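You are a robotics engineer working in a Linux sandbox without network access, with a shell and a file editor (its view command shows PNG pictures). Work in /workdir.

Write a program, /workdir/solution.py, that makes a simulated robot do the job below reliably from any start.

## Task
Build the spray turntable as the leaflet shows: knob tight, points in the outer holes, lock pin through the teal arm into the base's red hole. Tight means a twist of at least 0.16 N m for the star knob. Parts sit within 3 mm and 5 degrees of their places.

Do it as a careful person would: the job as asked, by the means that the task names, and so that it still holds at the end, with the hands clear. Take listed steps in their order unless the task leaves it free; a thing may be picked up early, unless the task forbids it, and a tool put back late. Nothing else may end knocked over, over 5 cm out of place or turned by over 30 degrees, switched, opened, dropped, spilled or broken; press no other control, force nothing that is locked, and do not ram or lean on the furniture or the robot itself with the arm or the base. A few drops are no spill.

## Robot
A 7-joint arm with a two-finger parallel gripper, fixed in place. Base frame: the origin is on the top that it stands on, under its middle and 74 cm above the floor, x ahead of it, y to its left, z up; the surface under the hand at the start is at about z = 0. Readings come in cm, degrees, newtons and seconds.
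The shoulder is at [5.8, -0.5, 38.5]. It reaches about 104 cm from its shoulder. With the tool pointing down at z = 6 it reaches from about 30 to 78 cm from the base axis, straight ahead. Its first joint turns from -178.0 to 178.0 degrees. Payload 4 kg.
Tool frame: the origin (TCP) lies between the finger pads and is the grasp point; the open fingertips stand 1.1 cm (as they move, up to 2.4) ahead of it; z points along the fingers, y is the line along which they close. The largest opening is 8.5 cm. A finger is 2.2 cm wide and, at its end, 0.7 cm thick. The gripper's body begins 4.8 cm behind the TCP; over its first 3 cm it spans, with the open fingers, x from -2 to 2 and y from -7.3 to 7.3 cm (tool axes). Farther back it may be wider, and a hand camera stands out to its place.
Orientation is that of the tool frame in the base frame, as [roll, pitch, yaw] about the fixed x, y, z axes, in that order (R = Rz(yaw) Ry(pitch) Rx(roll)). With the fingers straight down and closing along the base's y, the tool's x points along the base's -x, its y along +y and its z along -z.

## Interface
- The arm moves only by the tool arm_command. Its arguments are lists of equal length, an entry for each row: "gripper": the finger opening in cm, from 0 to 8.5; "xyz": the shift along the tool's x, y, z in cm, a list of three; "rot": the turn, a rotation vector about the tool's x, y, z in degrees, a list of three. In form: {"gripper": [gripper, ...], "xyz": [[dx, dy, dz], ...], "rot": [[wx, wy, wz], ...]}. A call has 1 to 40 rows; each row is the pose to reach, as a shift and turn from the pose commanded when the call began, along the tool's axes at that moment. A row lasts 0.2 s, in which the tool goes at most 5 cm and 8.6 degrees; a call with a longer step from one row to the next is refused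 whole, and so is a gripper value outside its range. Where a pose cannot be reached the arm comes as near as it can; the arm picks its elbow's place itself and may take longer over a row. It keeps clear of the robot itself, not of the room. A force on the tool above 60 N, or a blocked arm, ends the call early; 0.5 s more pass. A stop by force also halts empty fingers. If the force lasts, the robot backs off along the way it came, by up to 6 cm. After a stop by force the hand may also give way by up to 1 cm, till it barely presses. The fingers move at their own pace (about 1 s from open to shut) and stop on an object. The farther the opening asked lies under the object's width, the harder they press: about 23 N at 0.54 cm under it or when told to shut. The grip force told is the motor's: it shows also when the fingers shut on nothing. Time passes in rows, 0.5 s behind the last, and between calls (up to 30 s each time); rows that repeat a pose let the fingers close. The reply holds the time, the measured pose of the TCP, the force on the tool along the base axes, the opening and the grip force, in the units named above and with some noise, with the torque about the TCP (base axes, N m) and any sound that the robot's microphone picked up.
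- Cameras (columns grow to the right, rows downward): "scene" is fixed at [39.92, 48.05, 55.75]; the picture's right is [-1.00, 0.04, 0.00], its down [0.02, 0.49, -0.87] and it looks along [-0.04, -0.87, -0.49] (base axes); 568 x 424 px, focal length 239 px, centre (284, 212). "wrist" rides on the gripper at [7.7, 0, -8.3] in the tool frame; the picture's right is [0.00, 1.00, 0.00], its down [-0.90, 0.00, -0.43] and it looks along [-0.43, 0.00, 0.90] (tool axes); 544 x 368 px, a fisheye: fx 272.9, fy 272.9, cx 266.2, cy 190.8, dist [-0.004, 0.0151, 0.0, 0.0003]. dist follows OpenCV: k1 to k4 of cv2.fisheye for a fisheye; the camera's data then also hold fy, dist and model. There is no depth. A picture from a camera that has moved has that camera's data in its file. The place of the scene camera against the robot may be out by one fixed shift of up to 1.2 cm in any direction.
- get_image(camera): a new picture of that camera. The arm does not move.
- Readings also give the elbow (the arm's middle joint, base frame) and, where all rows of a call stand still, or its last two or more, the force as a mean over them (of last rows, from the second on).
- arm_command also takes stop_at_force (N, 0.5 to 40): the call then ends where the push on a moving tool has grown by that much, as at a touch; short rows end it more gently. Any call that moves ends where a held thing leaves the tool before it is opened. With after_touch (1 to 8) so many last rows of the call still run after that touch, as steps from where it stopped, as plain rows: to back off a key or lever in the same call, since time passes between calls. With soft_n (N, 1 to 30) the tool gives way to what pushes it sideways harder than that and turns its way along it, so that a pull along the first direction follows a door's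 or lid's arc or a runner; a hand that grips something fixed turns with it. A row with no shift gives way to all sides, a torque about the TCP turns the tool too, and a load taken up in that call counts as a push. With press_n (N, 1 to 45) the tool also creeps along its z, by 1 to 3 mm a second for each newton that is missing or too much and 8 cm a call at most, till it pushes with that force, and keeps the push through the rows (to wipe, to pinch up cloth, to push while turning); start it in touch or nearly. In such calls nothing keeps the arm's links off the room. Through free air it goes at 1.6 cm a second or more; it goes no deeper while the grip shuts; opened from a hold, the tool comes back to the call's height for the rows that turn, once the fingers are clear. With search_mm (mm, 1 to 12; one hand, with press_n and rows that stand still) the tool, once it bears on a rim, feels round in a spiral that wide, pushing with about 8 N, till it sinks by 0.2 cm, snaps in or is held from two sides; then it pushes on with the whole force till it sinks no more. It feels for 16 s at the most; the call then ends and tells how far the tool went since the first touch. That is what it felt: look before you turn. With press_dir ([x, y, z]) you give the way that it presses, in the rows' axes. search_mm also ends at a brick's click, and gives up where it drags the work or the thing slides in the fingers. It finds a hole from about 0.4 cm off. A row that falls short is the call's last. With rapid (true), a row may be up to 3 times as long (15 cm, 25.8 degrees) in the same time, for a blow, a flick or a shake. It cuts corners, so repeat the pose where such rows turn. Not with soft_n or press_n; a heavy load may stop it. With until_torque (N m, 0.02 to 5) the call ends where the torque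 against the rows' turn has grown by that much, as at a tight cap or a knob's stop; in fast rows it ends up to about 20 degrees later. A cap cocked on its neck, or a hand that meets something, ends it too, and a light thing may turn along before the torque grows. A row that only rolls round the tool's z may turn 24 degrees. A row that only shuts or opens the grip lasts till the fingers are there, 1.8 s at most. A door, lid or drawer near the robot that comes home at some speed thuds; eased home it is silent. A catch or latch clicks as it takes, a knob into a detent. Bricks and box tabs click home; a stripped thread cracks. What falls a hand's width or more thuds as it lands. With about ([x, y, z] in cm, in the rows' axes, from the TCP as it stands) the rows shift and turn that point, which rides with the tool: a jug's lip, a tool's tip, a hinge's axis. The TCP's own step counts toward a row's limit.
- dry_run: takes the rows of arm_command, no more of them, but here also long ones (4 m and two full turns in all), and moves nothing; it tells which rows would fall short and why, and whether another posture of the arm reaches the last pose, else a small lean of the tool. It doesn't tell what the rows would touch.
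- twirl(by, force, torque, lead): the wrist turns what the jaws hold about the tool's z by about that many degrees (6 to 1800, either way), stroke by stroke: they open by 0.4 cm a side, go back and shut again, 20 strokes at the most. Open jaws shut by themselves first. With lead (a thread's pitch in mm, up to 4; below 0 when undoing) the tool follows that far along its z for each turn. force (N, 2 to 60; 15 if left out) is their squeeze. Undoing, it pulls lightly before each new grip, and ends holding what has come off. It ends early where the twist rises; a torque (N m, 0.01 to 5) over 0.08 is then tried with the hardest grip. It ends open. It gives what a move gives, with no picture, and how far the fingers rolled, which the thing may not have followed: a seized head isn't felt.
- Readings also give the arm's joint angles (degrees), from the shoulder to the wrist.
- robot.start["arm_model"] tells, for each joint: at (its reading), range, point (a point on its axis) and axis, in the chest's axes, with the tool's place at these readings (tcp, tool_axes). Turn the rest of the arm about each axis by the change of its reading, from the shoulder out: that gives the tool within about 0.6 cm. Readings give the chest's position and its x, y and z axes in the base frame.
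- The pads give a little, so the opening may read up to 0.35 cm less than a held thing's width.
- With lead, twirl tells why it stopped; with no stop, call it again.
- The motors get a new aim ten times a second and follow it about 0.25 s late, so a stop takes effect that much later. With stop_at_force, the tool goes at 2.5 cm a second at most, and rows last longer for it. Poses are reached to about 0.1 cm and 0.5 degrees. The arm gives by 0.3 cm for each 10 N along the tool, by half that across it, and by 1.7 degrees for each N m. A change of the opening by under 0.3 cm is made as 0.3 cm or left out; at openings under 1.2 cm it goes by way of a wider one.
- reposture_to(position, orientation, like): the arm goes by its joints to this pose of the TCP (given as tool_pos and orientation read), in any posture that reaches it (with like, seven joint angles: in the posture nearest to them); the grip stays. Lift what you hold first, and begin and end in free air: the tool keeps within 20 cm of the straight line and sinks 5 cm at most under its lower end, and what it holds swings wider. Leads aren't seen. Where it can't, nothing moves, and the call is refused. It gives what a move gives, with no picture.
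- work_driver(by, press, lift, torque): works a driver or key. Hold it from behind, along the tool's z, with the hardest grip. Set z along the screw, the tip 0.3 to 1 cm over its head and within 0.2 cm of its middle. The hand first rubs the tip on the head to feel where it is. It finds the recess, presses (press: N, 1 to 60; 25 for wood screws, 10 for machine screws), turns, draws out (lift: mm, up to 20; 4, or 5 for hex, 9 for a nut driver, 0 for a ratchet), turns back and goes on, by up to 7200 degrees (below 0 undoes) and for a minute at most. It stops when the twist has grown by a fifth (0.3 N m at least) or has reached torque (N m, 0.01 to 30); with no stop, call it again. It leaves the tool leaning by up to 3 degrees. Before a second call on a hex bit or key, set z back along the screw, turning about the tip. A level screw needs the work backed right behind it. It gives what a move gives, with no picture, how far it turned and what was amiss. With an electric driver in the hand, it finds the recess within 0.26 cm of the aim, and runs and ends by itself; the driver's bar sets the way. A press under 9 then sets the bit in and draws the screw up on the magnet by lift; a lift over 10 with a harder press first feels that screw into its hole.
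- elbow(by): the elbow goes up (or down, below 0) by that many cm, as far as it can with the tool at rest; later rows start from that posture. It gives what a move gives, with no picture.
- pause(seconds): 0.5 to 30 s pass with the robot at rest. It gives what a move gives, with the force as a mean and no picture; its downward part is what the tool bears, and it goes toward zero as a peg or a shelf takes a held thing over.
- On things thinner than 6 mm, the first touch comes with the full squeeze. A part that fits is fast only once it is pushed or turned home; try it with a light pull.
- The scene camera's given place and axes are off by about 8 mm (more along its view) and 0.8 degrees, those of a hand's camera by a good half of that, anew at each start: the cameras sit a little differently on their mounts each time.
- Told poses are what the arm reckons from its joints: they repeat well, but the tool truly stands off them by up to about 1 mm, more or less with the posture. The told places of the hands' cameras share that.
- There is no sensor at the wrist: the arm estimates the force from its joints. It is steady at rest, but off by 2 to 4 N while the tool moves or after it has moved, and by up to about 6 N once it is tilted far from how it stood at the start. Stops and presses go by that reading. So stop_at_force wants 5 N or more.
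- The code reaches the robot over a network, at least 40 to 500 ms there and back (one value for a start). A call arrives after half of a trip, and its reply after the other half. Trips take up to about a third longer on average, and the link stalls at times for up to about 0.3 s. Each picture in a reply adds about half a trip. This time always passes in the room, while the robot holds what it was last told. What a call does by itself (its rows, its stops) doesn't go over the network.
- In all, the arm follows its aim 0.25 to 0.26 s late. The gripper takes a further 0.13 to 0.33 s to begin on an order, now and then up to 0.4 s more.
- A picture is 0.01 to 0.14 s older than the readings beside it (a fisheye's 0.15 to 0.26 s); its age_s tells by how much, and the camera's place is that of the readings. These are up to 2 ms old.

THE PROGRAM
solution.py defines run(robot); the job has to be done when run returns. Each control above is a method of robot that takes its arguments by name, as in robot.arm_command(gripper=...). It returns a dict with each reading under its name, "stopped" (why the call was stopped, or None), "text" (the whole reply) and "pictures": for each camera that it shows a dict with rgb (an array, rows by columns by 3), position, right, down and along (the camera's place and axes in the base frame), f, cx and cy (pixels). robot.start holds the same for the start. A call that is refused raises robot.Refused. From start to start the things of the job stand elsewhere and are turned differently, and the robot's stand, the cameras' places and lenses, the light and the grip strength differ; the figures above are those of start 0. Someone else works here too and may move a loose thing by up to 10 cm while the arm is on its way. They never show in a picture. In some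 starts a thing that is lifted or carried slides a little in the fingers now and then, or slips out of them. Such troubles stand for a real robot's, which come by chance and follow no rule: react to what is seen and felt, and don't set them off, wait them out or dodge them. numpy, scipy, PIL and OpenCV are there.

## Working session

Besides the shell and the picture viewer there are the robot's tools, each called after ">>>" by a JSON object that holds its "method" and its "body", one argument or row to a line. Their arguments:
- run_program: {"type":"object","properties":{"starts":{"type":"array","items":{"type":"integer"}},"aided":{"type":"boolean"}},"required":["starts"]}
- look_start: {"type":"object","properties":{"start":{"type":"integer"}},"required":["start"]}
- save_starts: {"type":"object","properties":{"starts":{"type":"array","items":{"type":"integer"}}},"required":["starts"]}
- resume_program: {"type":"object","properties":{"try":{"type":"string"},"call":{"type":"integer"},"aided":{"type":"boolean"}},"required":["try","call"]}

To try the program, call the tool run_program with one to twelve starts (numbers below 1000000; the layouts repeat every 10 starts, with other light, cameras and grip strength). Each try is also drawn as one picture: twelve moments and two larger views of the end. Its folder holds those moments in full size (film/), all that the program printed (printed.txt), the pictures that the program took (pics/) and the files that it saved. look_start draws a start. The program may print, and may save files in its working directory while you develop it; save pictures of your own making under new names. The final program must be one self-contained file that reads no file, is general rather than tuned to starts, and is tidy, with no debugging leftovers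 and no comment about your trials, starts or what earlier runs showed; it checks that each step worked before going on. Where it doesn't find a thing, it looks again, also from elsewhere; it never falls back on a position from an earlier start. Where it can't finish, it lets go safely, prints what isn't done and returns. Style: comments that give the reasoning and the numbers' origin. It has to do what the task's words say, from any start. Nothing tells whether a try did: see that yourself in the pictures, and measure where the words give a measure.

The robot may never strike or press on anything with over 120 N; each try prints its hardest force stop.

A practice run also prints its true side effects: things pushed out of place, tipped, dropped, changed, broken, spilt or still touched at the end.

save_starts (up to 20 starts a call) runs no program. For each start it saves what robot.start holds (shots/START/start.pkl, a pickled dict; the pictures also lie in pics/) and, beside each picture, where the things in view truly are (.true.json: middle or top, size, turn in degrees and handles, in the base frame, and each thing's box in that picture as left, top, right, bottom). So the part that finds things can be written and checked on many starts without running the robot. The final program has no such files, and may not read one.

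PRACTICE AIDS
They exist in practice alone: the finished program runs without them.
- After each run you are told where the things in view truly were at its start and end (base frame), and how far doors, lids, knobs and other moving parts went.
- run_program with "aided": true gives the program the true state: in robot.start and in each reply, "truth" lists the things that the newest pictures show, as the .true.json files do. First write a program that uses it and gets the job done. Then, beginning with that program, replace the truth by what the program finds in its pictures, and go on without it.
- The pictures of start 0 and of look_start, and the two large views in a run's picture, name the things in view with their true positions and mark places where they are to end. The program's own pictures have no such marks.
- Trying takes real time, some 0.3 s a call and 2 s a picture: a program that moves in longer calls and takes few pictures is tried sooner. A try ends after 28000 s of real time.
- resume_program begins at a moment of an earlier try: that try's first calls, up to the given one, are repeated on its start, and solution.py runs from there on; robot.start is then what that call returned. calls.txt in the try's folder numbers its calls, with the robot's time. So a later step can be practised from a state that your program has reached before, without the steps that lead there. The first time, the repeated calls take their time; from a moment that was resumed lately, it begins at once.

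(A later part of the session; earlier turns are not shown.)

```bash
cd /workdir && cat src/c_ways.py src/d_arm.py
```

```text
# ---------------------------------------------------------------------------------------------
# Ways for the hand.

SHOULDER = np.array([6.0, 0.0, 38.5])
UPPER_ARM, FOREARM, WRIST = 42.08, 31.43, 30.95   # from the robot's arm model
CARRY = 9.5                                       # clears the stud and all loose things by over 1 cm
CORNERS = np.array(list(itertools.product((-1, 1), repeat=3)))
SPARE = 1.3                                       # the jaws open this much wider than the part


def bearing(points):
    return np.degrees(np.arctan2(points[..., 1], points[..., 0] - SHOULDER[0]))


def posture(hands):
    """The seven joint angles, roughly, with the elbow straight up."""
    wrist = hands[..., :3] + WRIST * axes(hands)[..., 2]
    span = np.linalg.norm(wrist - SHOULDER, axis=-1)

    def corner(a, b, opposite):
        return np.degrees(np.arccos(np.clip((a ** 2 + b ** 2 - opposite ** 2) / (2 * a * b), -1, 1)))

    swing = bearing(wrist)
    roll = wrap(hands[..., 3] - swing)
    shoulder = np.degrees(np.arccos((wrist[..., 2] - SHOULDER[2]) / span)) - corner(UPPER_ARM, span, FOREARM)
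    elbow = 180 - corner(UPPER_ARM, FOREARM, span)
    bend = 180 - shoulder - elbow - hands[..., 4] * np.cos(np.radians(roll))
    return np.stack([swing, shoulder, 0 * span, elbow, 0 * span, bend, roll], -1)


def strain(hands):
    """A cost that favours an upright hand and joints in mid range; infinite near their ends."""
    swing, _, _, elbow, _, bend, roll = np.moveaxis(np.abs(posture(hands)), -1, 0)
    fine = (elbow > 24) & (elbow < 142.5) & (bend < 110) & (roll < 150) & (swing < 170)
    cost = np.abs(hands[..., 4]) + hands[..., 4] ** 2 / 50 + roll ** 2 / 1000
    return np.where(fine, cost + np.maximum(34 - elbow, 0) + np.maximum(elbow - 137, 0), np.inf)


def sweep(way, step=3.0):
    """Poses along a list of waypoints. They swing about the first joint, so the wrist never
    winds up. A step of 3 cm and 7 degrees is well within what a row may do."""
    way = np.array(way)
    side = bearing(way)
    polar = np.stack([apart(way, SHOULDER), side, way[:, 2], wrap(way[:, 3] - side), way[:, 4]], 1)
    rows = [polar[:1]]
    for a, b in zip(polar, polar[1:]):
        out, swing, rise, roll, lean = b - a
        length = np.linalg.norm([out, rise, np.radians(swing) * max(a[0], b[0])])
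        count = int(max(length / step, np.hypot(swing + roll, lean) / 7)) + 1
        rows.append(np.linspace(a, b, count + 1)[1:])
    out, side, z, roll, lean = np.vstack(rows).T
    return np.column_stack([SHOULDER[:2] + out[:, None] * level(side)[:, :2], z, side + roll, lean])


def at_height(pose, z):
    return np.array([*pose[:2], z, *pose[3:]])


# Above the palm: the camera's housing, the wrist and the module on it.
WRIST_SKIN = np.vstack([box_skin(b, 2.5) for b in (
    box(3.8, 10.5, -2.2, 2.2, 7, 12), drum(4.7, 14, 35), drum(5, 14, 24, x=4))])


@functools.lru_cache
def hand_skin(opening):
    return np.vstack([finger_model(opening).skin, WRIST_SKIN])


def load_skin(thing, hold):
    return to_world(hold, thing.model.skin)


class Seat:
    """A part's place: at this height, so far along the thing that takes it, turned so against it
    (None: any way). The part's lower end enters at the mouth; it may fall the last drop cm."""

    def __init__(self, anchor, height, mouth, drop=0.0, along=0.0, turn=None):
        self.anchor, self.height, self.mouth = anchor, height, mouth
        self.drop, self.along, self.turn = drop, along, turn

    def pose(self, heading):
        """The seated part's pose, as near to this heading as it may be."""
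        pose = at_height(moved(self.anchor.pose, self.along), self.height)
        if self.turn is None:
            pose[3:] = heading, 0
        else:
            pose[3] += self.turn
            pose = pose if abs(wrap(pose[3] - heading)) <= 90 else flipped(pose)
        return pose

    def poses(self):
        headings = range(0, 360, 15) if self.turn is None else self.anchor.pose[3] + self.turn + np.array([0, 180])
        return np.array([self.pose(heading) for heading in headings])


class Bench:
    """All things of the work place, as far as they are known, and the ways between them."""

    def __init__(self):
        self.things = [Thing(STAND, np.zeros(5))]

    def add(self, model):
        self.things.append(Thing(model))
        return self.things[-1]

    def known(self, *but):
        return [thing for thing in self.things if thing.pose is not None and thing not in but]

    def gaps(self, hands, skin, but=None):
        """For each pose, the skin's distance from the table and from each box, up to 2 cm."""
        points = to_world(hands, skin)
        gaps = [np.minimum(points[..., 2].min(1), 2)]
        for thing in self.known(but):
            for b in thing.model.boxes:
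                corners = to_world(thing.pose, b[:3] + b[3:6] * CORNERS)
                low, high = corners.min(0) - 2, corners.max(0) + 2
                which, k = np.nonzero((points[..., 2] < high[2]) & (points[..., 0] > low[0]) & (points[..., 0] < high[0])
                                      & (points[..., 1] > low[1]) & (points[..., 1] < high[1]))
                gap = np.full(len(hands), 2.0)
                np.minimum.at(gap, which, box_distance(b, to_local(thing.pose, points[which, k])))
                gaps.append(gap - 0.5 * (thing.model is STAND))
        return np.stack(gaps, 1)

    def passable(self, way, opening, thing, hold, margin):
        """The hand and its load keep the margin all the way, unless the way ends nearer than that."""
        hands = sweep(way, 1.5)
        if np.isinf(strain(hands[2:])).any():
            return False
        for skin in [hand_skin(opening)] + ([] if hold is None else [load_skin(thing, hold)]):
            gaps = self.gaps(hands, skin, thing)
            ends = gaps[[0, -1]].min(0)
            # The boxes have no holes, so a peg that ends in one passes deeper on its way.
            if (gaps < np.minimum(ends - 0.05 - (ends < -0.05), margin)).any():
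                return False
        return True

    def way_up(self, hand, opening, thing, hold):
        """From low down to carrying height; from under the stand's plate it leads sideways first."""
        skin = hand_skin(opening) if hold is None else np.vstack([hand_skin(opening), load_skin(thing, hold)])
        lowest = to_world(hand, skin)[:, 2].min()
        top = moved(hand, up=max(CARRY - lowest, 0))
        ways = [[hand, top]]
        if hold is not None and lowest < 0.5:
            ways += [[hand, moved(hand, up=0.5), moved(hand, *shift, 0.5), moved(top, *shift)]
                     for length in (3, 6, 9, 12) for shift in length * level(np.arange(0, 360, 45))[:, :2]]
        return next((way for way in ways if self.passable(way, opening, thing, hold, 0.6)), None)

    def routes(self, start, goal, opening, thing, hold, hub):
        """Lists of waypoints from start to goal, the lowest first, if need be by way of the hub.
        The last but one is above the goal, at carrying height."""
        out = self.way_up(start, opening, thing, hold)
        back = out and self.way_up(goal, opening, thing, hold)
        if not back:
            return
        a, b = out[-1], back[-1]
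        middle = [np.array([*hub[:3], bearing(hub), lean]) for lean in (a[4], b[4])]
        for rise in (0, 3, 8, 16):
            z = max(a[2], b[2]) + rise
            for vias in ([], [np.array([*a[:3], *b[3:]])], [np.array([*b[:3], *a[3:]])], middle):
                way = [a] + [at_height(pose, z) for pose in (a, *vias, b)] + [b]
                if self.passable(way, opening, None if hold is None else thing, hold, 1.3):
                    yield out[:-1] + way + back[-2::-1]

    def grips(self, thing):
        """The grips that have room, the best first, as (hand, hold)."""
        model, pose = thing.model, thing.pose
        lying, bar = abs(pose[4]) > 45, model in (TEAL, WOOD)
        poses = [pose, flipped(pose)] if lying or bar else [[*pose[:3], h, 0] for h in range(0, 360, 15)]
        # An arm is best gripped just clear of its notch, with the camera over its bore. It still
        # stays level when it is gripped 13 cm from its middle.
        offsets = [(x, (abs(x) - 4) * 7 + 4 * max(-x, 0)) for x in (4, 6, 8, 10.5, 13, -4, -6, -8, -10.5, -13)]
        options = []
        for pose, lean in itertools.product(np.array(poses), range(-40, 86 if lying else 46, 5)):
            # A leaning pad reaches lowest with one corner, so the part goes towards that corner.
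            aside = -0.45 * np.clip(lean / 20, -1, 1)
            for (offset, cost), share, shift in itertools.product(
                    offsets if bar else [(0, 0)], (1, 0.65, 0.35, 0.12), {aside, aside * (not lying)}):
                spot = np.array([shift, 0, model.bite * share - tip_reach(model.width), 0, pose[4] - lean])
                hand = hand_for(moved(pose, -offset), spot)
                if share * model.bite > 0.08 and -50 < -spot[4] < 86 or lying and abs(lean) < 30:
                    options.append((cost + 60 * (1 - share) + lying * spot[4] ** 2 / 50, hand, hold_of(hand, pose)))
        costs, hands, holds = map(np.array, zip(*options))
        costs += strain(hands)
        order = [k for k in np.argsort(costs) if np.isfinite(costs[k])]
        for batch in np.array_split(order, len(order) // 150 + 1):
            if len(batch):
                tight = self.tightness(hands[batch], model, thing)
                for k in batch[np.argsort(costs[batch] + tight)][:np.isfinite(tight).sum()]:
                    yield hands[k], holds[k]

    def tightness(self, hands, model, but):
        """A cost for want of room beside the jaws, open and shut; infinite where they would touch."""
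        skin = np.vstack([hand_skin(model.width), hand_skin(model.width + SPARE)])
        fine = self.gaps(hands, skin, but).min(1) > 0.07
        cost = np.full(len(hands), np.inf)
        if fine.any():
            # Raised a little, the fingertips no longer count what lies just under them.
            cost[fine] = 25 * np.maximum(0.8 - self.gaps(hands[fine] + [0, 0, 0.5, 0, 0], skin, but).min(1), 0)
        return cost

    def landings(self, thing, hold, seats):
        """Where the hand can let go of its load, the best first, as (hand, seat, the load's fall)."""
        options = [(hand_for(moved(pose, up=fall), hold), seat, fall) for seat in seats for pose in seat.poses()
                   for fall in np.arange(0, seat.drop + 0.01, 0.15)]
        hands = np.array([option[0] for option in options])
        costs = strain(hands) + [30 * option[2] for option in options]
        fine = np.isfinite(costs)
        if fine.any():
            costs[fine] += self.tightness(hands[fine], thing.model, thing)
        return [options[k] for k in np.argsort(costs) if np.isfinite(costs[k])]


# ---------------------------------------------------------------------------------------------
# The robot.

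class Arm:
    def __init__(self, robot):
        self.robot, self.reading, self.jaws = robot, robot.start, 8.5

    @property
    def tool(self):
        return Rotation.from_euler("xyz", self.reading["orientation"], degrees=True)

    @property
    def pose(self):
        return pose_of(self.reading["tool_pos"], self.tool.as_matrix() @ AS_TOOL)

    @property
    def opening(self):
        return self.reading["opening"]

    def call(self, control, **arguments):
        try:
            self.reading = control(**arguments)
        except self.robot.Refused as refusal:
            raise Setback(f"the robot refused a move ({refusal})") from None
        return self.reading["stopped"]

    def rows(self, hands):
        back = self.tool.inv()
        turns = back * Rotation.from_matrix(axes(hands) @ AS_TOOL)
        return {"gripper": [self.jaws] * len(hands),
                "xyz": back.apply(hands[:, :3] - self.reading["tool_pos"]).tolist(),
                "rot": turns.as_rotvec(degrees=True).tolist()}

    def reaches(self, way):
        hands = sweep([self.pose, *way])
        hands = hands[np.linspace(0, len(hands) - 1, min(len(hands), 40)).round().astype(int)]
        try:
            return "would fall short" not in self.robot.dry_run(**self.rows(hands))["text"]
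        except self.robot.Refused:
            return False

    def move(self, *way, touch=None):
        """Go along the waypoints. With touch, go slowly, stop at that force and tell whether it came."""
        hands = sweep([self.pose, *way], 0.5 if touch else 3.0)[1:]
        # Two rows at rest let the arm, which follows 0.25 s late, arrive before it is read.
        hands = np.vstack([hands, hands[-1], hands[-1]])
        # With 24 rows at most, a call stays under half a turn.
        for part in np.array_split(hands, (len(hands) + 23) // 24):
            stop = self.call(self.robot.arm_command, **self.rows(part), **({"stop_at_force": touch} if touch else {}))
            if stop and touch and "force" in stop:
                return True
            if stop:
                raise Setback(stop)
            if np.linalg.norm(self.pose[:3] - part[-1, :3]) > 1.5:
                raise Setback("the arm fell short of its way")
        return False

    def reposture(self, hand):
        """Go to a pose in free air, with the elbow straight up."""
        orientation = Rotation.from_matrix(axes(hand) @ AS_TOOL).as_euler("xyz", degrees=True)
        stop = self.call(self.robot.reposture_to, position=hand[:3].tolist(), orientation=orientation.tolist(),
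                         like=posture(hand).tolist())
        if stop:
            raise Setback(stop)

    def set_jaws(self, opening):
        self.jaws = opening
        self.call(self.robot.arm_command, gripper=[opening], xyz=[[0, 0, 0]], rot=[[0, 0, 0]])

    def feel_in(self, force):
        """Press down and feel round for the hole."""
        still = [[0, 0, 0]] * 5
        self.call(self.robot.arm_command, gripper=[self.jaws] * 5, xyz=still, rot=still, press_n=force,
                  search_mm=3, press_dir=self.tool.inv().apply(-UP).tolist())

    def picture(self, camera="wrist"):
        return self.robot.get_image(camera=camera)["pictures"][camera]
```

```bash
cd /workdir && cat src/e_job.py
```

```text
# ---------------------------------------------------------------------------------------------
# The job.

RINGS = (NYLON, RACE, CAGE)
ATTEMPTS = 6
SURE = 0.5        # true things reach a likeness of 0.75 and more when they are in plain view
TOUCH = 7         # N; the force reading is off by up to 4 N while the arm moves
TWIST = 0.3       # N m; well over the 0.16 asked, as the wrist only estimates it
PITCH = 1.25      # mm, of the M8 stud
KNOB_TRAVEL = 0.9


class Job:
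    def __init__(self, robot):
        self.arm, self.bench = Arm(robot), Bench()
        self.base = self.bench.add(BASE)
        # Large and plain things come first: they carry the small ones, and can't be taken for them.
        for model in (BOARD, BLOCK, TEAL, WOOD, KNOB, PIN, POINT, POINT, POINT, POINT, NYLON, RACE, RACE, CAGE):
            self.bench.add(model)
        self.leaflet = self.bench.add(LEAFLET)
        self.teal, self.wood = self.all(TEAL)[0], self.all(WOOD)[0]
        self.mount = np.zeros(6)
        self.load = self.hold = None   # the thing in the hand, and its pose there
        self.mistakes = []             # (model, pose) that a close look has proved wrong

        # Seat heights follow from the hub's and the parts' thicknesses. A ring falls the last
        # bit, since the fingertips reach below it.
        self.holes = [Seat(arm, CROSS_TOP + 0.6, CROSS_TOP, 0.8, side * OUTER_HOLE)
                      for arm in (self.teal, self.wood) for side in (1, -1)]
        self.steps = [
            ("lower bearing race", RACE, [Seat(self.base, HUB_TOP + 0.2, STUD_TOP, 1.2)]),
            ("roller cage", CAGE, [Seat(self.base, HUB_TOP + 0.65, STUD_TOP, 1.2)]),
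            ("upper bearing race", RACE, [Seat(self.base, HUB_TOP + 1.1, STUD_TOP, 1.2)]),
            ("teal arm", TEAL, [Seat(self.base, CROSS_TOP - 0.9, STUD_TOP, turn=0)]),
            ("wooden arm", WOOD, [Seat(self.teal, CROSS_TOP - 0.9, STUD_TOP, turn=90)]),
            ("nylon washer", NYLON, [Seat(self.base, CROSS_TOP + 0.2, STUD_TOP, 0.45)]),
            ("star knob", KNOB, [Seat(self.base, CROSS_TOP + 0.4 + KNOB_DROP + KNOB_TRAVEL, STUD_TOP)]),
            ("lock pin", PIN, [Seat(self.teal, CROSS_TOP + 1.1, CROSS_TOP, 0.6, RED_HOLE)]),
        ] + [(f"painting point {k}", POINT, self.holes) for k in (1, 2, 3, 4)]
        self.done = {}

    def all(self, model):
        return [thing for thing in self.bench.things if thing.model is model]

    def fitted(self):
        return [thing for thing in self.bench.things if thing.seat]

    def home(self, turn=0.0):
        """From here the hand camera sees the whole work place, and the hand clears the leaflet."""
        return np.array([*self.base.pose[:2], 35, bearing(self.base.pose) + turn, 10])

    # Looking ---------------------------------------------------------------------------------

    def view(self, picture):
        view = View(picture, self.mount)
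        view.hide(view.hand, finger_model(self.arm.opening).boxes)
        view.hide(np.zeros(5), STAND.boxes[1:])
        return view

    def look(self):
        """A picture of the hand camera. The load is measured in it, then blanked out."""
        view = self.view(self.arm.picture())
        if self.load:
            self.check_grip()
            self.measure_hold(view)
            view.hide(self.load.pose, self.load.model.boxes)
        return view

    def begin(self):
        """Find the base with the scene camera, calibrate the hand camera on it and find the rest."""
        self.arm.move(at_height(self.arm.pose, max(self.arm.pose[2], 36)))
        pictures = [self.arm.robot.start["pictures"]["scene"]]
        for side in (0, 60, -60, None):
            found = sorted((pair for picture in pictures for pair in search(
                BASE, [View(picture)], (30, 0), 70, self.bench.known())), key=lambda pair: -pair[0])
            if found and found[0][0] > 0.62:
                break
            if side is None:
                raise Setback("the turntable's base is nowhere to be seen")
            self.arm.reposture(np.array([*(SHOULDER + 38 * level(side))[:2], 40, side, 10]))
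            pictures = [self.arm.picture("scene"), self.arm.picture()]
        self.base.pose = found[0][1]
        self.arm.reposture(self.home())
        for _ in range(3):
            pictures, openings, views = [], [], []
            for turn, opening in ((0, 8.5), (60, 5.5), (-60, 2.4)):
                self.arm.move(self.home(turn))
                self.arm.set_jaws(opening)
                self.arm.move(self.home(turn))
                pictures.append(self.arm.picture())
                openings.append(self.arm.opening)
            views = [View(picture) for picture in pictures]
            found = search(BASE, views, self.base.pose, 14, [])
            self.base.pose = found[0][1] if found else self.base.pose
            self.mount, share = calibrate(views, openings, self.base.pose)
            if share > 0.75:
                break
        else:
            raise Setback("the hand camera doesn't show the fingertips clearly")
        for view, opening in zip(views, openings):
            view.set_mount(self.mount).hide(view.hand, finger_model(opening).boxes)
            view.hide(np.zeros(5), STAND.boxes[1:])
        self.leaflet.pose = find_leaflet(views, self.base.pose)[1]
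        self.take_stock(views)

    def survey(self, attempt=0):
        """Look all round from above; later attempts look from other places."""
        views = []
        for turn in (0, 60, -60):
            spot = self.home(turn + (0, 25, -25)[attempt % 3])
            further = moved(spot, 12 * (attempt > 1), up=-8 * (attempt > 1))
            for hand in (further, spot):
                way = next(self.routes(self.arm.pose, hand), None)
                if way and self.arm.reaches(way):
                    self.arm.move(*way)
                    break
            views.append(self.look())
        self.take_stock(views)

    def take_stock(self, views):
        for view in views:
            view.hide(self.leaflet.pose, LEAFLET.boxes[:-1], 0)
        self.track_turntable(views, 14)
        loose = [thing for thing in self.bench.things[2:-1] if not thing.seat and thing is not self.load]
        last = {thing: thing.pose for thing in loose}
        for thing in loose:
            thing.pose = None
        board = self.all(BOARD)[0]
        for thing in loose:
            areas = [(self.base.pose, 70)]
            if thing.model in RINGS and board.pose is not None:
                areas.insert(0, (board.pose, 8))
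            for middle, radius in areas:
                merit, likely, pose = self.locate(thing, views, middle, radius, last[thing])
                if likely > (0.68 if thing.model in RINGS else SURE):
                    thing.pose = pose
                    break
            if thing.pose is None and not thing.model.width:
                thing.pose = last[thing]

    def locate(self, thing, views, middle, radius, last=None, model=None):
        """The best pose for a loose thing in this area, as (merit, likeness, pose)."""
        model, others = model or thing.model, self.bench.known(thing)
        found = search(model, views, middle, radius, others)[:4]
        if last is not None and all(apart(other.pose, last) > 1.8 for other in others if other.model is model):
            found.append((likeness(model, last[None], views)[0], last))
        best = (0, 0, None)
        for likely, pose in found:
            lying = abs(pose[4]) > 45
            if likely > 0.3 and not any(m is model and apart(p, pose) < 1 for m, p in self.mistakes):
                pose, share = fit(model, pose, views, (0.5, 0.5, 0, 6 * bool(model.period or lying), 0),
                                  [other for other in others if other.model in (BLOCK, BASE)])
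                # From afar an upright point can pass for one that lies, so that needs more proof.
                likely = likeness(model, pose[None], views)[0]
                merit = likely + share - 0.2 * (lying and pose[2] > 2)
                best = max(best, (merit, likely, pose), key=lambda option: option[0])
        return best

    def track_turntable(self, views, radius=0):
        """Update the base, the cross, which turns freely, and all that is built in."""
        base, before = self.base, self.base.pose
        if radius:
            found = search(BASE, views, base.pose, radius, [])
            if not found or found[0][0] < 0.3:
                raise Setback("the base is not where it was")
            # The teal arm hides the red hole; then the base's heading is known from before.
            if not self.teal.seat or apart(found[0][1], base.pose) > 1.5:
                base.pose = found[0][1]
        base.pose, share = fit(BASE, base.pose, views, (0.4, 0.4, 0, 0 if self.teal.seat else 5, 0),
                               [thing for thing in self.fitted() if thing is not self.load])
        if share < 0.45:
            base.pose = before
            raise Setback("the base is not where it was")
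        if self.teal.seat:
            poses = np.array([moved(at_height(base.pose, self.teal.pose[2]), turn=a) for a in range(-90, 90, 2)])
            best = poses[likeness(TEAL, poses, views).argmax()]
            self.teal.pose = fit(TEAL, best, views, (0.1, 0.1, 0, 3, 0), self.covers(self.teal))[0]
        for model in (RACE, CAGE, WOOD, NYLON, KNOB, PIN, POINT):
            for thing in self.all(model):
                if thing.seat:
                    thing.pose = thing.seat.pose(thing.pose[3])

    def covers(self, thing):
        return [other for other in self.fitted() + [self.base] if other is not thing]

    def spot(self, thing):
        """Measure a loose thing from close by; tell how far it lies from where it was thought."""
        view, before = self.look(), thing.pose
        merit, likely, pose = self.locate(thing, [view], before, 12 if thing.model.grain > 1 else 3, before)
        rivals = [self.locate(thing, [view], pose, 0.5, pose, model)[0] for model in RINGS
                  if likely and thing.model in RINGS and model is not thing.model]
        if likely < SURE or max(rivals, default=0) > merit + 0.05:
            self.mistakes.append((thing.model, before))
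            thing.pose = None
            raise Setback(f"a close look shows no {thing.model.name} where it was")
        if not thing.model.period and abs(pose[4]) < 45 or thing.model is KNOB:
            pose[3] = before[3]
        thing.pose = pose if abs(wrap(pose[3] - before[3])) <= 90 else flipped(pose)
        change = np.abs(wrap(thing.pose - before))
        if apart(pose, before) > 2:
            raise Setback(f"the {thing.model.name} lies {apart(pose, before):.0f} cm from where it was")
        return max(apart(pose, before), change[2], change[3:].max() / 8)

    def measure_hold(self, view):
        """The pads fix the load sideways, but it can slide and pivot between them."""
        model, pose = self.load.model, carried(view.hand, self.hold)
        bar = model in (TEAL, WOOD)
        near, share = fit(model, pose, [view], (0.15, 0.1, 0.08, 1 * bar, 1.5))
        likely, slid = polish(model, pose, [view], (0.3, 0, 0.3, 0, 5))
        slid, slid_share = fit(model, slid, [view], (0.4, 0.1, 0.4, 1 * bar, 8))
        if slid_share > share + 0.12:
            near, share = slid, slid_share
        if share < 0.25:
            raise Setback(f"the {model.name} doesn't sit in the fingers as it did")
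        self.load.pose, self.hold = near, hold_of(view.hand, near)

    # Handling --------------------------------------------------------------------------------

    def routes(self, start, goal, thing=None):
        if self.load:
            return self.bench.routes(start, goal, self.load.model.width, self.load, self.hold, self.home())
        opening = thing.model.width + SPARE if thing else self.arm.jaws
        return self.bench.routes(start, goal, opening, thing, None, self.home())

    def deliveries(self, thing, hand, hold, seats):
        """Ways on which a thing, so held, gets to one of the seats, as (way, seat, fall)."""
        for landing, seat, fall in self.bench.landings(thing, hold, seats)[:10]:
            for way in itertools.islice(self.bench.routes(hand, landing, thing.model.width, thing, hold, self.home()), 3):
                yield way, seat, fall

    def plan(self, thing, seats):
        """A way to a grip from which the thing can be taken to one of the seats, and its hold."""
        tried = collections.Counter()
        for hand, hold in self.bench.grips(thing):
            # Grips that hold the thing alike land alike: a few of each kind are enough.
            kind = tuple(hold.round(1))
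            tried[kind] += 1
            if tried[kind] > 3 or not self.bench.landings(thing, hold, seats):
                tried[kind] += 3
                continue
            way = next((way for way in itertools.islice(self.routes(self.arm.pose, hand, thing), 3)
                        if self.arm.reaches(way)), None)
            if way and any(self.arm.reaches(way + onward) for onward, _, _ in self.deliveries(thing, hand, hold, seats)):
                return way, hold
            if len(tried) > 200:
                break
        return None, None

    def pick(self, thing, seats):
        for _ in range(3):
            way, hold = self.plan(thing, seats)
            if way is None:
                raise Setback(f"there is no way to take the {thing.model.name} to its place")
            thing.pose = carried(way[-1], hold)
            self.arm.jaws = thing.model.width + SPARE
            self.arm.move(*way[:-1])
            if self.spot(thing) < 0.6:
                # The second look comes when the fingertips are just above the thing.
                rise = to_world(thing.pose, thing.model.skin)[:, 2].max() - thing.pose[2] + thing.model.bite + 0.8
                self.arm.move(moved(hand_for(thing.pose, hold), up=rise))
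                if self.spot(thing) < 0.4:
                    break
        else:
            raise Setback(f"the {thing.model.name} is not found twice in the same place")
        grip = hand_for(thing.pose, hold)
        self.arm.move(moved(grip, up=rise))
        if self.lower(grip, 10) > 0.25:
            raise Setback(f"the fingers met something beside the {thing.model.name}")
        self.arm.set_jaws(0)
        if abs(self.arm.opening - thing.model.width) > (0.2 if thing.model in RINGS else 0.5):
            width = self.arm.opening
            self.arm.set_jaws(max(thing.model.width, width) + SPARE)
            raise Setback(f"the jaws shut to {width:.1f} cm, which is not the {thing.model.name}'s width")
        self.load, self.hold = thing, hold_of(self.arm.pose, thing.pose) * [1, 0, 1, 0, 1]

    def check_grip(self):
        if self.arm.opening < self.load.model.width - 0.9:
            name, self.load.pose, self.load = self.load.model.name, None, None
            raise Setback(f"the {name} has left the fingers")

    def lower(self, hand, force=TOUCH):
        """Go down gently; tell how far above the pose a touch ended that."""
        self.arm.move(hand, touch=force)
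        return self.arm.pose[2] - hand[2]

    def rise(self):
        opening = self.load.model.width if self.load else self.arm.jaws
        way = self.bench.way_up(self.arm.pose, opening, self.load, self.hold if self.load else None)
        self.arm.move(*(way or [moved(self.arm.pose, up=8)]))

    def deliver(self, seats):
        """Carry the load over one of the seats and put it in. It is still held then."""
        thing = self.load
        way, seat, fall = next((option for option in self.deliveries(thing, self.arm.pose, self.hold, seats)
                                if self.arm.reaches(option[0])), (None, None, None))
        if way is None:
            raise Setback(f"there is no way to the {thing.model.name}'s place with this grip")
        self.arm.move(*way[:-1])
        self.check_grip()
        heading = carried(way[-1], self.hold)[3]

        def hand_at(height):
            return hand_for(at_height(seat.pose(heading), height), self.hold)

        hover = seat.mouth + 0.7 - thing.model.skin[:, 2].min()
        self.aim(seat)
        for _ in range(3):
            for _ in range(3):
                self.arm.move(hand_at(hover))
                self.aim(seat)
                if np.abs((hand_at(hover) - self.arm.pose) / [1, 1, 3, 10, 10]).max() < 0.3:
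                    break
            self.arm.move(hand_at(hover))
            if self.insert(seat, hand_at(seat.height + fall)):
                return seat
            self.arm.move(at_height(self.arm.pose, hand_at(hover)[2]))
        raise Setback(f"the {thing.model.name} doesn't go in")

    def aim(self, seat):
        """Measure the load and what takes it in one picture, so that the arm's own errors cancel."""
        view, anchor = self.look(), seat.anchor
        if anchor is self.base or anchor is self.teal and not seat.along:
            self.track_turntable([view])
        elif anchor.model:
            pose = polish(anchor.model, anchor.pose, [view], (0, 0, 0, 2, 0))[1]
            pose, share = fit(anchor.model, pose, [view], (0.2, 0.2, 0, 2, 0), self.covers(anchor))
            if share < 0.4:
                raise Setback("the cross is not where it was")
            anchor.pose = pose

    def insert(self, seat, hand):
        """Lower the load into its seat; tell whether it went all the way."""
        if self.load.model is PIN:
            return self.lock(hand)
        for again in (False, True):
            if self.lower(at_height(self.arm.pose, hand[2])) < 0.25:
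                return True
            if not again:
                self.arm.feel_in(8)
        return False

    def lock(self, hand):
        """Put the pin through the teal arm, swing the cross with it and feel for the red hole."""
        through = hand[2] + DISC_TOP + 0.5 - (self.steps[7][2][0].height - PIN_DROP)
        if self.lower(at_height(self.arm.pose, through)) > 0.4:
            self.arm.feel_in(6)
            if self.lower(at_height(self.arm.pose, through)) > 0.4:
                return False
        start, axis = at_height(self.arm.pose, through), self.base.pose
        pin, swung = carried(start, self.hold)[:3] - axis[:3], 0
        off = wrap(axis[3] - self.teal.pose[3])

        def swing(angle):
            return start + [*(Rotation.from_euler("z", angle, degrees=True).apply(pin) - pin), 0, 0]

        # The pin's tip finds the hole from 0.15 cm off, which is 1.6 degrees of the cross.
        for angle in off + 2.5 * np.array([0, 1, -1, 2, -2, 3, -3, 4, -4, 5, -5]):
            self.arm.move(*map(swing, np.linspace(swung, angle, int(abs(angle - swung) / 8) + 2)), touch=12)
            swung = angle
            self.teal.pose = at_height(moved(axis, turn=angle - off), self.teal.pose[2])
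            if self.lower(at_height(self.arm.pose, hand[2])) < 0.4:
                return True
            self.arm.move(at_height(self.arm.pose, through))
        return False

    def let_go(self):
        thing, self.load = self.load, None
        thing.pose = carried(self.arm.pose, self.hold)
        self.arm.set_jaws(thing.model.width + SPARE - 0.3)

    def screw_down(self, knob):
        """Turn the knob until the twist rises."""
        turned = 0
        for _ in range(5):
            self.arm.call(self.arm.robot.twirl, by=1800, force=15, torque=TWIST, lead=PITCH)
            self.arm.jaws = self.arm.opening
            if "twist" in (self.arm.reading["stopped"] or ""):
                return
        raise Setback("the knob turns without getting tight")

    def confirm(self, thing, seat):
        """See from above that the part sits in its place."""
        view = self.look()
        if not seat.along:
            self.track_turntable([view])
        model, place = thing.model, seat.pose(thing.pose[3])
        heights = np.array([moved(place, up=up) for up in np.arange(0, seat.mouth + 2.5 - seat.height, 0.2)] or [place])
        likely, pose = polish(model, heights[likeness(model, heights, [view]).argmax()], [view],
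                              (0.2, 0.2, 0, 3 * bool(model.period), 0))
        return likely, pose, place

    def install(self, model, seats):
        seats = [seat for seat in seats if all(thing.seat is not seat for thing in self.fitted())]
        if not self.load:
            loose = [thing for thing in self.all(model) if not thing.seat and thing.pose is not None]
            if not loose:
                raise Setback(f"no loose {model.name} is to be seen")
            self.pick(min(loose, key=lambda thing: apart(thing.pose, self.base.pose)), seats)
        thing = self.load
        seat = self.deliver(seats)
        if model is KNOB:
            self.load = None
            self.screw_down(thing)
            seat = Seat(self.base, seat.height - KNOB_TRAVEL, seat.mouth)
            thing.pose = seat.pose(0)
        else:
            self.let_go()
        self.arm.move(moved(self.arm.pose, up=max(4, CARRY + 2.5 - self.arm.pose[2])))
        self.confirm(thing, seat)
        thing.seat, thing.pose = seat, seat.pose(thing.pose[3])
        return thing

    def recover(self, attempt):
        if self.load:
            try:
                self.check_grip()
            except Setback as trouble:
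                print(f"  {trouble}")
        self.rise()
        self.survey(attempt)

    def build(self):
        self.begin()
        for name, model, seats in self.steps:
            for attempt in range(ATTEMPTS):
                try:
                    if attempt:
                        self.recover(attempt - 1)
                    self.done[name] = self.install(model, seats)
                    break
                except Setback as trouble:
                    print(f"{name}: {trouble}")
            else:
                raise Setback(f"the {name} could not be fitted")
        self.rise()
        self.survey()


def run(robot):
    job = Job(robot)
    try:
        job.build()
    except Setback as trouble:
        print(f"Stopped: {trouble}.")
    left = [name for name, _, _ in job.steps if name not in job.done]
    print("Not done: " + ", ".join(left) + "." if left else "The turntable is built.")
```

```bash
cd /workdir && cat mk.sh dev/hook.py tw.py t19.py t22.py t23.py t24.py; ls runs
```

```text
#!/bin/bash
cd /workdir
{ cat src/a_shapes.py; echo; echo; cat src/b_vision.py; echo; echo; cat src/c_ways.py src/d_arm.py src/e_job.py; } | cat -s | python -c "
import sys,re
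s=sys.stdin.read()
s=re.sub(r'\n\n(?=(def |class |@functools|# -{20}))', '\n\n\n', s)
s=re.sub(r'(# [^\n]*)\n\n\n(def |class )', r'\1\n\n\2', s)
sys.stdout.write(s)" > /dev/null
{ cat src/a_shapes.py; echo; echo; cat src/b_vision.py; echo; echo; cat src/c_ways.py src/d_arm.py src/e_job.py; } > clean.py
if [ "$1" = final ]; then cp clean.py solution.py; else cat clean.py dev/hook.py > solution.py; fi
python -c "import ast;ast.parse(open('solution.py').read())" && wc -l solution.py


# ---- development hook (not part of the final program) ----
import pickle, time, traceback
np.set_printoptions(precision=2, suppress=True, linewidth=200)
_NAMES={'turntable base':(BASE,-4.1),'lower cross arm':(TEAL,0),'upper cross arm':(WOOD,0),'bearing race':(RACE,0),'roller cage':(CAGE,0),'nylon washer':(NYLON,0),'star knob':(KNOB,.8),'lock pin':(PIN,2.7),'painting point':(POINT,-.7),'point block':(BLOCK,-1.2),'bearing board':(BOARD,-.8)}
class _D: truth=[]; n=0; calls=0; job=None; t0=time.time(); f=None; t=0
def _log(*a):
    if _D.f is None: _D.f=open('log.txt','w',buffering=1)
    print('%4.0f c%d'%(_D.t,_D.calls),*a,file=_D.f)
def _err(model,pose):
    if pose is None: return 'none'
    c=[t for t in _D.truth if _NAMES.get(t['name'],[0])[0] is model]
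    if not c: return str(pose)
    t=min(c,key=lambda t:np.linalg.norm(np.array(t['centre'])-pose[:3]))
    e=pose[:3]-_NAMES[t['name']][1]*axes(pose)[:,2]-t['centre']
    return f"{pose} err{e}"+(f" a{(pose[3]-t['yaw']+model.period/2)%model.period-model.period/2:.1f}" if model.period>60 else '')+f" tilt{t.get('tilt')}"
class _Robot:
    def __init__(s,r): s.r=r; s.start=r.start; s.Refused=r.Refused
    def __getattr__(s,name):
        def f(**kw):
            _D.calls+=1
            try: r=getattr(s.r,name)(**kw)
            except s.r.Refused as e: _log('REFUSED',name,e); raise
            _D.t=r.get('time_s',_D.t)
            if name=='get_image':
                _D.n+=1; _D.truth=r.get('truth',[]); j=_D.job
                r['dev']=dict(mount=j.mount,opening=j.arm.opening,load=j.load and j.load.model.name,hold=j.hold,things=[(t.model.name,t.pose,bool(t.seat)) for t in j.bench.things])
                pickle.dump(r,open('%03d.pkl'%_D.n,'wb')); _log('  pic',_D.n)
            elif name=='dry_run':
                if 'short' in r['text']: _log('  dry',r['text'][:150])
            else:
                extra=[l for l in r['text'].split('\n') if not l.startswith(('time_s','tool_pos','orient','contact_f','moment','opening','finger_f','joint','elbow','chest','mean force'))]
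                if extra or name!='arm_command' or 'stop_at_force' in kw or 'press_n' in kw:
                    _log('  ',name[:5],{k:v for k,v in kw.items() if k in('stop_at_force','press_n','by')},r['tool_pos'],'F',r['contact_force'],'o',r['opening'],np.round(r['joint angles']).astype(int),extra or '')
            return r
        return f
def _wrap(cls,name,after):
    old=getattr(cls,name)
    def f(self,*a,**k):
        t=time.process_time()
        try: r=old(self,*a,**k)
        except Setback as e: _log('SETBACK in',name,e); raise
        _log(name,after(self,r,*a),'(%.0fs)'%(time.process_time()-t) if time.process_time()-t>2 else ''); return r
    setattr(cls,name,f)
_wrap(Job,'take_stock',lambda s,r,*a:'mount %s\n'%s.mount+'\n'.join('        %s %s'%(t.model.name,_err(t.model,t.pose)) for t in s.bench.things[1:] if not t.seat))
_wrap(Job,'spot',lambda s,r,t:f'{t.model.name} {r:.2f} '+_err(t.model,t.pose))
_wrap(Job,'measure_hold',lambda s,r,v:f'{s.hold} '+_err(s.load.model,s.load.pose))
_wrap(Job,'aim',lambda s,r,seat:_err(seat.anchor.model,seat.anchor.pose))
_wrap(Job,'plan',lambda s,r,t,*a:f'{t.model.name} hand {r[0] and r[0][-1]} hold {r[1]} n{r[0] and len(r[0])}')
_wrap(Job,'pick',lambda s,r,*a:f'{s.hold} o{s.arm.opening}')
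_wrap(Job,'insert',lambda s,r,seat,hand:f'{r} {s.arm.pose-hand} hand {hand}')
_wrap(Job,'confirm',lambda s,r,t,seat:f'{t.model.name} {r} '+_err(t.model,t.pose))
_wrap(Job,'install',lambda s,r,*a:'=================== '+r.model.name)
_init=Job.__init__
def _init2(s,robot): _init(s,robot); _D.job=s
Job.__init__=_init2
_run=run
def run(robot):
    _run(_Robot(robot)); print('real %.0f'%(time.time()-_D.t0))
import pickle,glob,time,sys
for f in ('a_shapes','b_vision','c_ways','d_arm','e_job'): exec(open(f'src/{f}.py').read())
from mont import mont
np.set_printoptions(precision=2,suppress=True,linewidth=170)
_s=open('tv.py').read(); exec(_s[_s.index('NAMES='):])
class _R:
    start={}; Refused=KeyError
def state(run,n):
    r=ld(f'runs/{run}/{n:03d}.pkl'); d=r['dev']; j=Job(_R()); j.mount=d['mount']; j.arm.reading={'opening':d['opening']}
    k=0
    for t,(name,p,seat) in zip(j.bench.things,d['things']):
        t.pose=p
        if seat: t.seat=Seat(j.base,p[2],8.1) if t.model not in (TEAL,WOOD) else Seat(j.base if t.model is TEAL else j.teal,5.4,8.1,turn=0 if t.model is TEAL else 90)
    j.hold=d['hold']; j.loadname=d['load']
    return j,j.view(r['pictures']['wrist']),truth(r.get('truth',[]))
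# offline planner test on true layouts
import pickle,time,sys
exec(open('clean.py').read())
np.set_printoptions(precision=1,suppress=True,linewidth=170)
LY=pickle.load(open('v/layouts.pkl','rb'))
class R:
    start={}
    Refused=KeyError
class FA:
    jaws=5.
    def reaches(s,w): return True
for s in map(int,sys.argv[1:]):
    j=Job(R()); j.arm=FA()
    for n,p in LY[s][:]:
        if n!='stand':
            t=next(t for t in j.bench.things if t.model.name==n and t.pose is None); t.pose=p.copy()
    j.arm.pose=j.home(); print('layout',s)
    for name,model,seats in j.steps:
        t0=time.time(); seats=[x for x in seats if all(t.seat is not x for t in j.fitted())]
        t=min([t for t in j.all(model) if not t.seat],key=lambda t:apart(t.pose,j.base.pose))
        way,hold=j.plan(t,seats)
        if way is None: print('   FAIL',name,t.pose); t.seat=seats[0]; t.pose=t.seat.pose(0); continue
        w2,seat,fall=next(j.deliveries(t,way[-1],hold,seats))
        print('  %-18s'%name,'pick',way[-1],'hold',hold[[0,2,4]],'n',len(way),len(w2),'zmax %.0f'%max(w[2] for w in w2),'place',w2[-1],'fall %.2f'%fall,'%.1fs'%(time.time()-t0))
        t.seat=seat; t.pose=seat.pose(carried(w2[-1],hold)[3]); j.arm.pose=moved(w2[-1],up=6)
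        if model is TEAL: t.pose[3]=j.base.pose[3]
exec(open('tw.py').read())
M=ld('v/mounts.pkl'); LY=ld('v/layouts.pkl')
import collections; E=collections.defaultdict(list)
for s in range(20,30):
    D=f'runs/009_start{s}/'; T=truth(sum([ld(f)['truth'] for f in glob.glob(D+'00*.pkl')],[])); t0=time.time()
    j=Job(_R()); j.mount=M[s]; j.base.pose=[t for t in T if t.model is BASE][0].pose; j.leaflet.pose=LY[s-20][-1][1]
    def V(f):
        r=ld(f); j.arm.reading={'opening':r['state']['opening']}; return j.view(r['pictures']['wrist'])
    W=[V(f) for f in sorted(glob.glob(D+'00[123]*.pkl'))]; j.take_stock(W); out=[]
    for t in j.bench.things[2:-1]:
        if t.pose is None: out.append(t.model.name+' NONE'); continue
        c=min([x for x in T if x.model is t.model],key=lambda x:apart(x.pose,t.pose)); e=np.linalg.norm(c.pose[:3]-t.pose[:3])
        E[t.model.name].append([e,likeness(t.model,t.pose[None],W)[0]])
        if e>.3 or abs(c.pose[4]-t.pose[4])>10: out.append(f'{t.model.name} {e:.2f} t{t.pose[4]:.0f}')
    for f in sorted(glob.glob(D+'00[4567]*.pkl')):
        v=V(f)
        for t in j.bench.things[6:-1]:
            if t.pose is not None and v.pixels(t.pose[None,:3])[2][0] and apart(t.pose,v.place)<12:
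                m,l,p=j.locate(t,[v],t.pose,3,t.pose)
                if p is None: out.append('close none '+t.model.name); continue
                c=min([x for x in T if x.model is t.model],key=lambda x:apart(x.pose,p)); e=np.linalg.norm(c.pose[:3]-p[:3])
                riv=max([j.locate(t,[v],p,.5,p,k)[0] for k in RINGS if t.model in RINGS and k is not t.model],default=0)
                E['close '+t.model.name].append([e,l,m-l,m-riv]+([(p[3]-c.pose[3]+30)%60] if t.model is KNOB else []))
                if e>.25 or m-riv<.05: out.append(f'close {t.model.name} e{e:.2f} l{l:.2f} m{m:.2f} riv{riv:.2f}')
    print(s,round(time.time()-t0),out,flush=True)
for k,a in E.items(): a=np.array(a); print('%-22s'%k,len(a),'mean',a.mean(0),'min',a.min(0),'max',a.max(0))
exec(open('tw.py').read())
M=ld('v/mounts.pkl'); data=[]
for s in range(20,30):
    r=ld(f'runs/009_start{s}/006_knob.pkl'); v=View(r['pictures']['wrist'],M[s]); v.hide(v.hand,finger_model(r['state']['opening']).boxes)
    data.append((v,[t for t in truth(r['truth']) if t.model is KNOB][0].pose+[0,0,0,30,0]))
for run,n in (('011_start36',44),('011_start36',45),('011_start36',46),('011_start35',71),('011_start35',70)):
    j,v,T=state(run,n); data.append((v,[t for t in T if t.model is KNOB][0].pose+[0,0,0,30,0]))
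def ev(r0,amp,zt,wall,show=False):
    KNOB.edges=circle(r0+amp*np.cos(np.arange(72)*np.pi/6),zt,72,-wall); o=[]
    for v,p in data:
        q,sh=fit(KNOB,p,[v],(.3,.3,0,5,0)); e=to_local(v.hand*[1,1,1,1,0],q[:3])-to_local(v.hand*[1,1,1,1,0],p[:3]); o.append([*e[:2],sh,q[3]-p[3]])
    o=np.array(o)
    if show: print(o.T)
    return o[:,2].mean(),o[:,0].mean(),o[:,0].std()
res=[]
for r0 in (2.15,2.2,2.25):
  for amp in (.12,.17,.22):
    for zc in (-.1,.1):
      for wall in (.3,.5,.7): res.append((ev(r0,amp,zc+wall/2,wall),(r0,amp,zc+wall/2,wall)))
res.sort(key=lambda r:-r[0][0])
for r in res[:8]: print(np.array(r[0]),np.array(r[1]))
ev(*res[0][1],show=True)
ims=[]
for v,p in data[9:]:
    q,_=fit(KNOB,p,[v],(.3,.3,0,5,0)); u,w=(v.project(q[:3])*4).astype(int); ims.append(draw(v,[(KNOB,q)],S=4)[w-250:w+250,u-250:u+250])
mont(ims,3,'v/a.png',.9)
exec(open('tw.py').read())
M=ld('v/mounts.pkl'); LY=ld('v/layouts.pkl')
for s in range(20,30):
    D=f'runs/009_start{s}/'; T=truth(sum([ld(f)['truth'] for f in glob.glob(D+'00*.pkl')],[]))
    j=Job(_R()); j.mount=M[s]
    def V(f):
        r=ld(f); j.arm.reading={'opening':r['state']['opening']}; return j.view(r['pictures']['wrist'])
    W=[V(f) for f in sorted(glob.glob(D+'00[123]*.pkl'))]; B=[t for t in T if t.model is BOARD]
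    for m in (CAGE,RACE):
        o=[]
        for l,p in search(m,W,B[0].pose,8,B):
            c=min([t for t in T if t.model in RINGS],key=lambda t:apart(t.pose,p)); q,sh=fit(m,p,W,(.5,.5,0,0,0)); q2,sh2=fit(m,p,W,(.5,.5,0,0,0),reaches=(2,1.5)) if 0 else (q,sh)
            o.append(f'{c.model.name[:3]} l{l:.2f} e{apart(c.pose,p):.2f}>{apart(c.pose,q):.2f} z{p[2]:.1f} s{sh:.2f}')
        print(s,m.name[-4:],' | '.join(o))
002_start1
003_start0
004_start0
005_start0
006_start0
007_start0
008_start0
009_start20
009_start21
009_start22
009_start23
009_start24
009_start25
009_start26
009_start27
009_start28
009_start29
010_start21
011_start30
011_start35
011_start36
```

```bash
cd /workdir && sed -n 315,330p src/a_shapes.py; sed -n 1,16p src/b_vision.py; cat tv.py | tail -40; cat mont.py; nproc; free -g
```

```text
def support(things, points):
    """The height of what a small thing would lie on at these places."""
    height = np.zeros(len(points))
    for thing in things:
        if thing.model in (BASE, BOARD, BLOCK, TEAL, WOOD):
            local = to_local(thing.pose, points) * [1, 1, 0]
            for b in thing.model.boxes[:1 if thing.model is BASE else None]:
                over = box_distance(b, local + UP * b[2]) < 0
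                height[over] = np.maximum(height[over], thing.pose[2] + b[2] + b[5])
    return height


# ---------------------------------------------------------------------------------------------
# Pictures.

# The hand camera's nominal place and axes (right, down, along) on the hand, as the robot tells.
CAMERA_PLACE = np.array([7.68, 0, 8.25])
CAMERA_AXES = np.array([[0, -1, 0], [-0.9027, 0, 0.4303], [-0.4303, 0, -0.9027]]).T


def ramp(value, none, full):
    return np.clip((value - none) / (full - none), 0, 1)


class View:
    """One picture with its camera. The mount (a shift and a turn) corrects the told camera."""

    def __init__(self, picture, mount=np.zeros(6)):
import pickle,glob,time,sys
for f in ('a_shapes','b_vision'): exec(open(f'src/{f}.py').read())
from mont import mont
np.set_printoptions(precision=2,suppress=True,linewidth=170)
NAMES={'turntable base':(BASE,-4.1),'lower cross arm':(TEAL,0),'upper cross arm':(WOOD,0),'bearing race':(RACE,0),'roller cage':(CAGE,0),'nylon washer':(NYLON,0),'star knob':(KNOB,.8),'lock pin':(PIN,2.7),'painting point':(POINT,-.7),'point block':(BLOCK,-1.2),'bearing board':(BOARD,-.8)}
def truth(L):
    T=[]
    for t in L:
        if t['name'] in NAMES:
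            m,dz=NAMES[t['name']]; p=np.array([*t['centre'],t['yaw'],0.]); p[2]+=dz
            if abs(t.get('tilt',0))>40: p[4]=t['tilt']; p[2]-=dz
            if not any(x.model is m and apart(x.pose,p)<.5 for x in T): T.append(Thing(m,p))
    return T
def draw(v,things,covers=(),S=1):
    im=v.picture['rgb'][...,::-1].copy(); im[v.hidden>0]=im[v.hidden>0]*.6+[80,0,0]
    im=cv2.resize(im,None,fx=S,fy=S,interpolation=cv2.INTER_CUBIC)
    for m,p in things:
        P,n=v.outline(m,p,covers)
        for q in (v.project(to_world(p,P))+.5)*S-.5: cv2.circle(im,(int(round(q[0])),int(round(q[1]))),int(S>2),(0,255,0),-1)
    return im
def ld(f): return pickle.load(open(f,'rb'))
import sys, cv2, numpy as np
def mont(files, cols, out, scale=1.0):
    ims=[cv2.imread(f) if isinstance(f,str) else f for f in files]
    ims=[cv2.resize(i,None,fx=scale,fy=scale,interpolation=cv2.INTER_CUBIC if scale>1 else cv2.INTER_AREA) for i in ims]
    h=max(i.shape[0] for i in ims); w=max(i.shape[1] for i in ims)
    rows=(len(ims)+cols-1)//cols
    M=np.zeros((rows*h,cols*w,3),np.uint8)
    for k,i in enumerate(ims):
        r,c=divmod(k,cols); M[r*h:r*h+i.shape[0],c*w:c*w+i.shape[1]]=i
    cv2.imwrite(out,M)
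if __name__=='__main__':
    mont(sys.argv[4:],int(sys.argv[2]),sys.argv[1],float(sys.argv[3]))
2
               total        used        free      shared  buff/cache   available
Mem:               3           0           3           0           0           3
Swap:              0           0           0
```

View /workdir/start0/pics/000_scene.png

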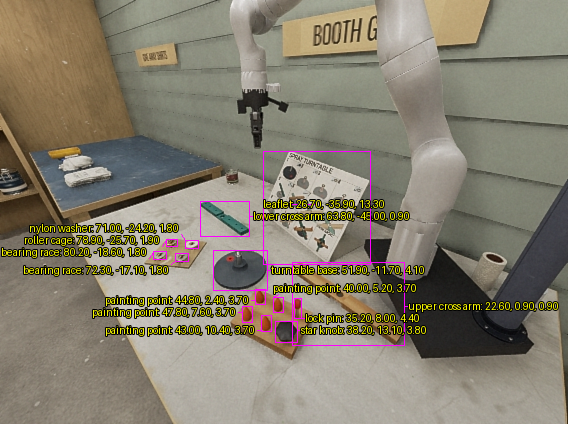

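```bash
cd /workdir && python - <<'E'
s=open('t23.py').read()
s=s.replace("for r0 in (2.15,2.2,2.25):","for r0 in (2.22,2.27,2.32):").replace("(.12,.17,.22)","(.15,)").replace("for zc in (-.1,.1)","for zc in (-.25,-.1,.0,.1)").replace("(.3,.5,.7)","(.5,.7,.9)").replace("res[:8]","res[:14]")
open('t23.py','w').write(s)
E
timeout 550 python t23.py
```

```text
[0.98 0.13 0.05] [2.27 0.15 0.45 0.7 ]
[ 0.98 -0.05  0.05] [2.32 0.15 0.1  0.7 ]
[0.98 0.02 0.04] [2.32 0.15 0.25 0.7 ]
[0.97 0.08 0.05] [2.27 0.15 0.35 0.7 ]
[0.97 0.06 0.05] [2.32 0.15 0.25 0.5 ]
[0.96 0.12 0.05] [2.32 0.15 0.35 0.5 ]
[0.96 0.   0.05] [2.32 0.15 0.15 0.5 ]
[0.92 0.03 0.05] [2.27 0.15 0.35 0.9 ]
[0.91 0.03 0.05] [2.27 0.15 0.25 0.7 ]
[0.9  0.11 0.06] [2.27 0.15 0.35 0.5 ]
[ 0.89 -0.04  0.05] [2.27 0.15 0.2  0.9 ]
[0.88 0.14 0.05] [2.22 0.15 0.55 0.9 ]
[0.86 0.1  0.05] [2.22 0.15 0.45 0.9 ]
[0.86 0.08 0.05] [2.27 0.15 0.45 0.9 ]
[[ 0.18  0.22  0.06  0.16  0.03  0.15  0.1   0.19  0.07  0.11  0.13  0.15  0.17  0.1   0.12]
 [ 0.03 -0.02 -0.06 -0.03 -0.01  0.07 -0.01  0.04 -0.02  0.02 -0.04 -0.02  0.06  0.02  0.12]
 [ 1.    1.    0.97  1.    1.    1.    0.99  0.99  1.    1.    1.    0.93  0.98  0.95  0.96]
 [-0.5   0.26  0.3   0.06  0.77  0.31 -0.   -0.07 -0.06 -0.3  -0.03  0.14 -0.62  1.33  0.64]]
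```

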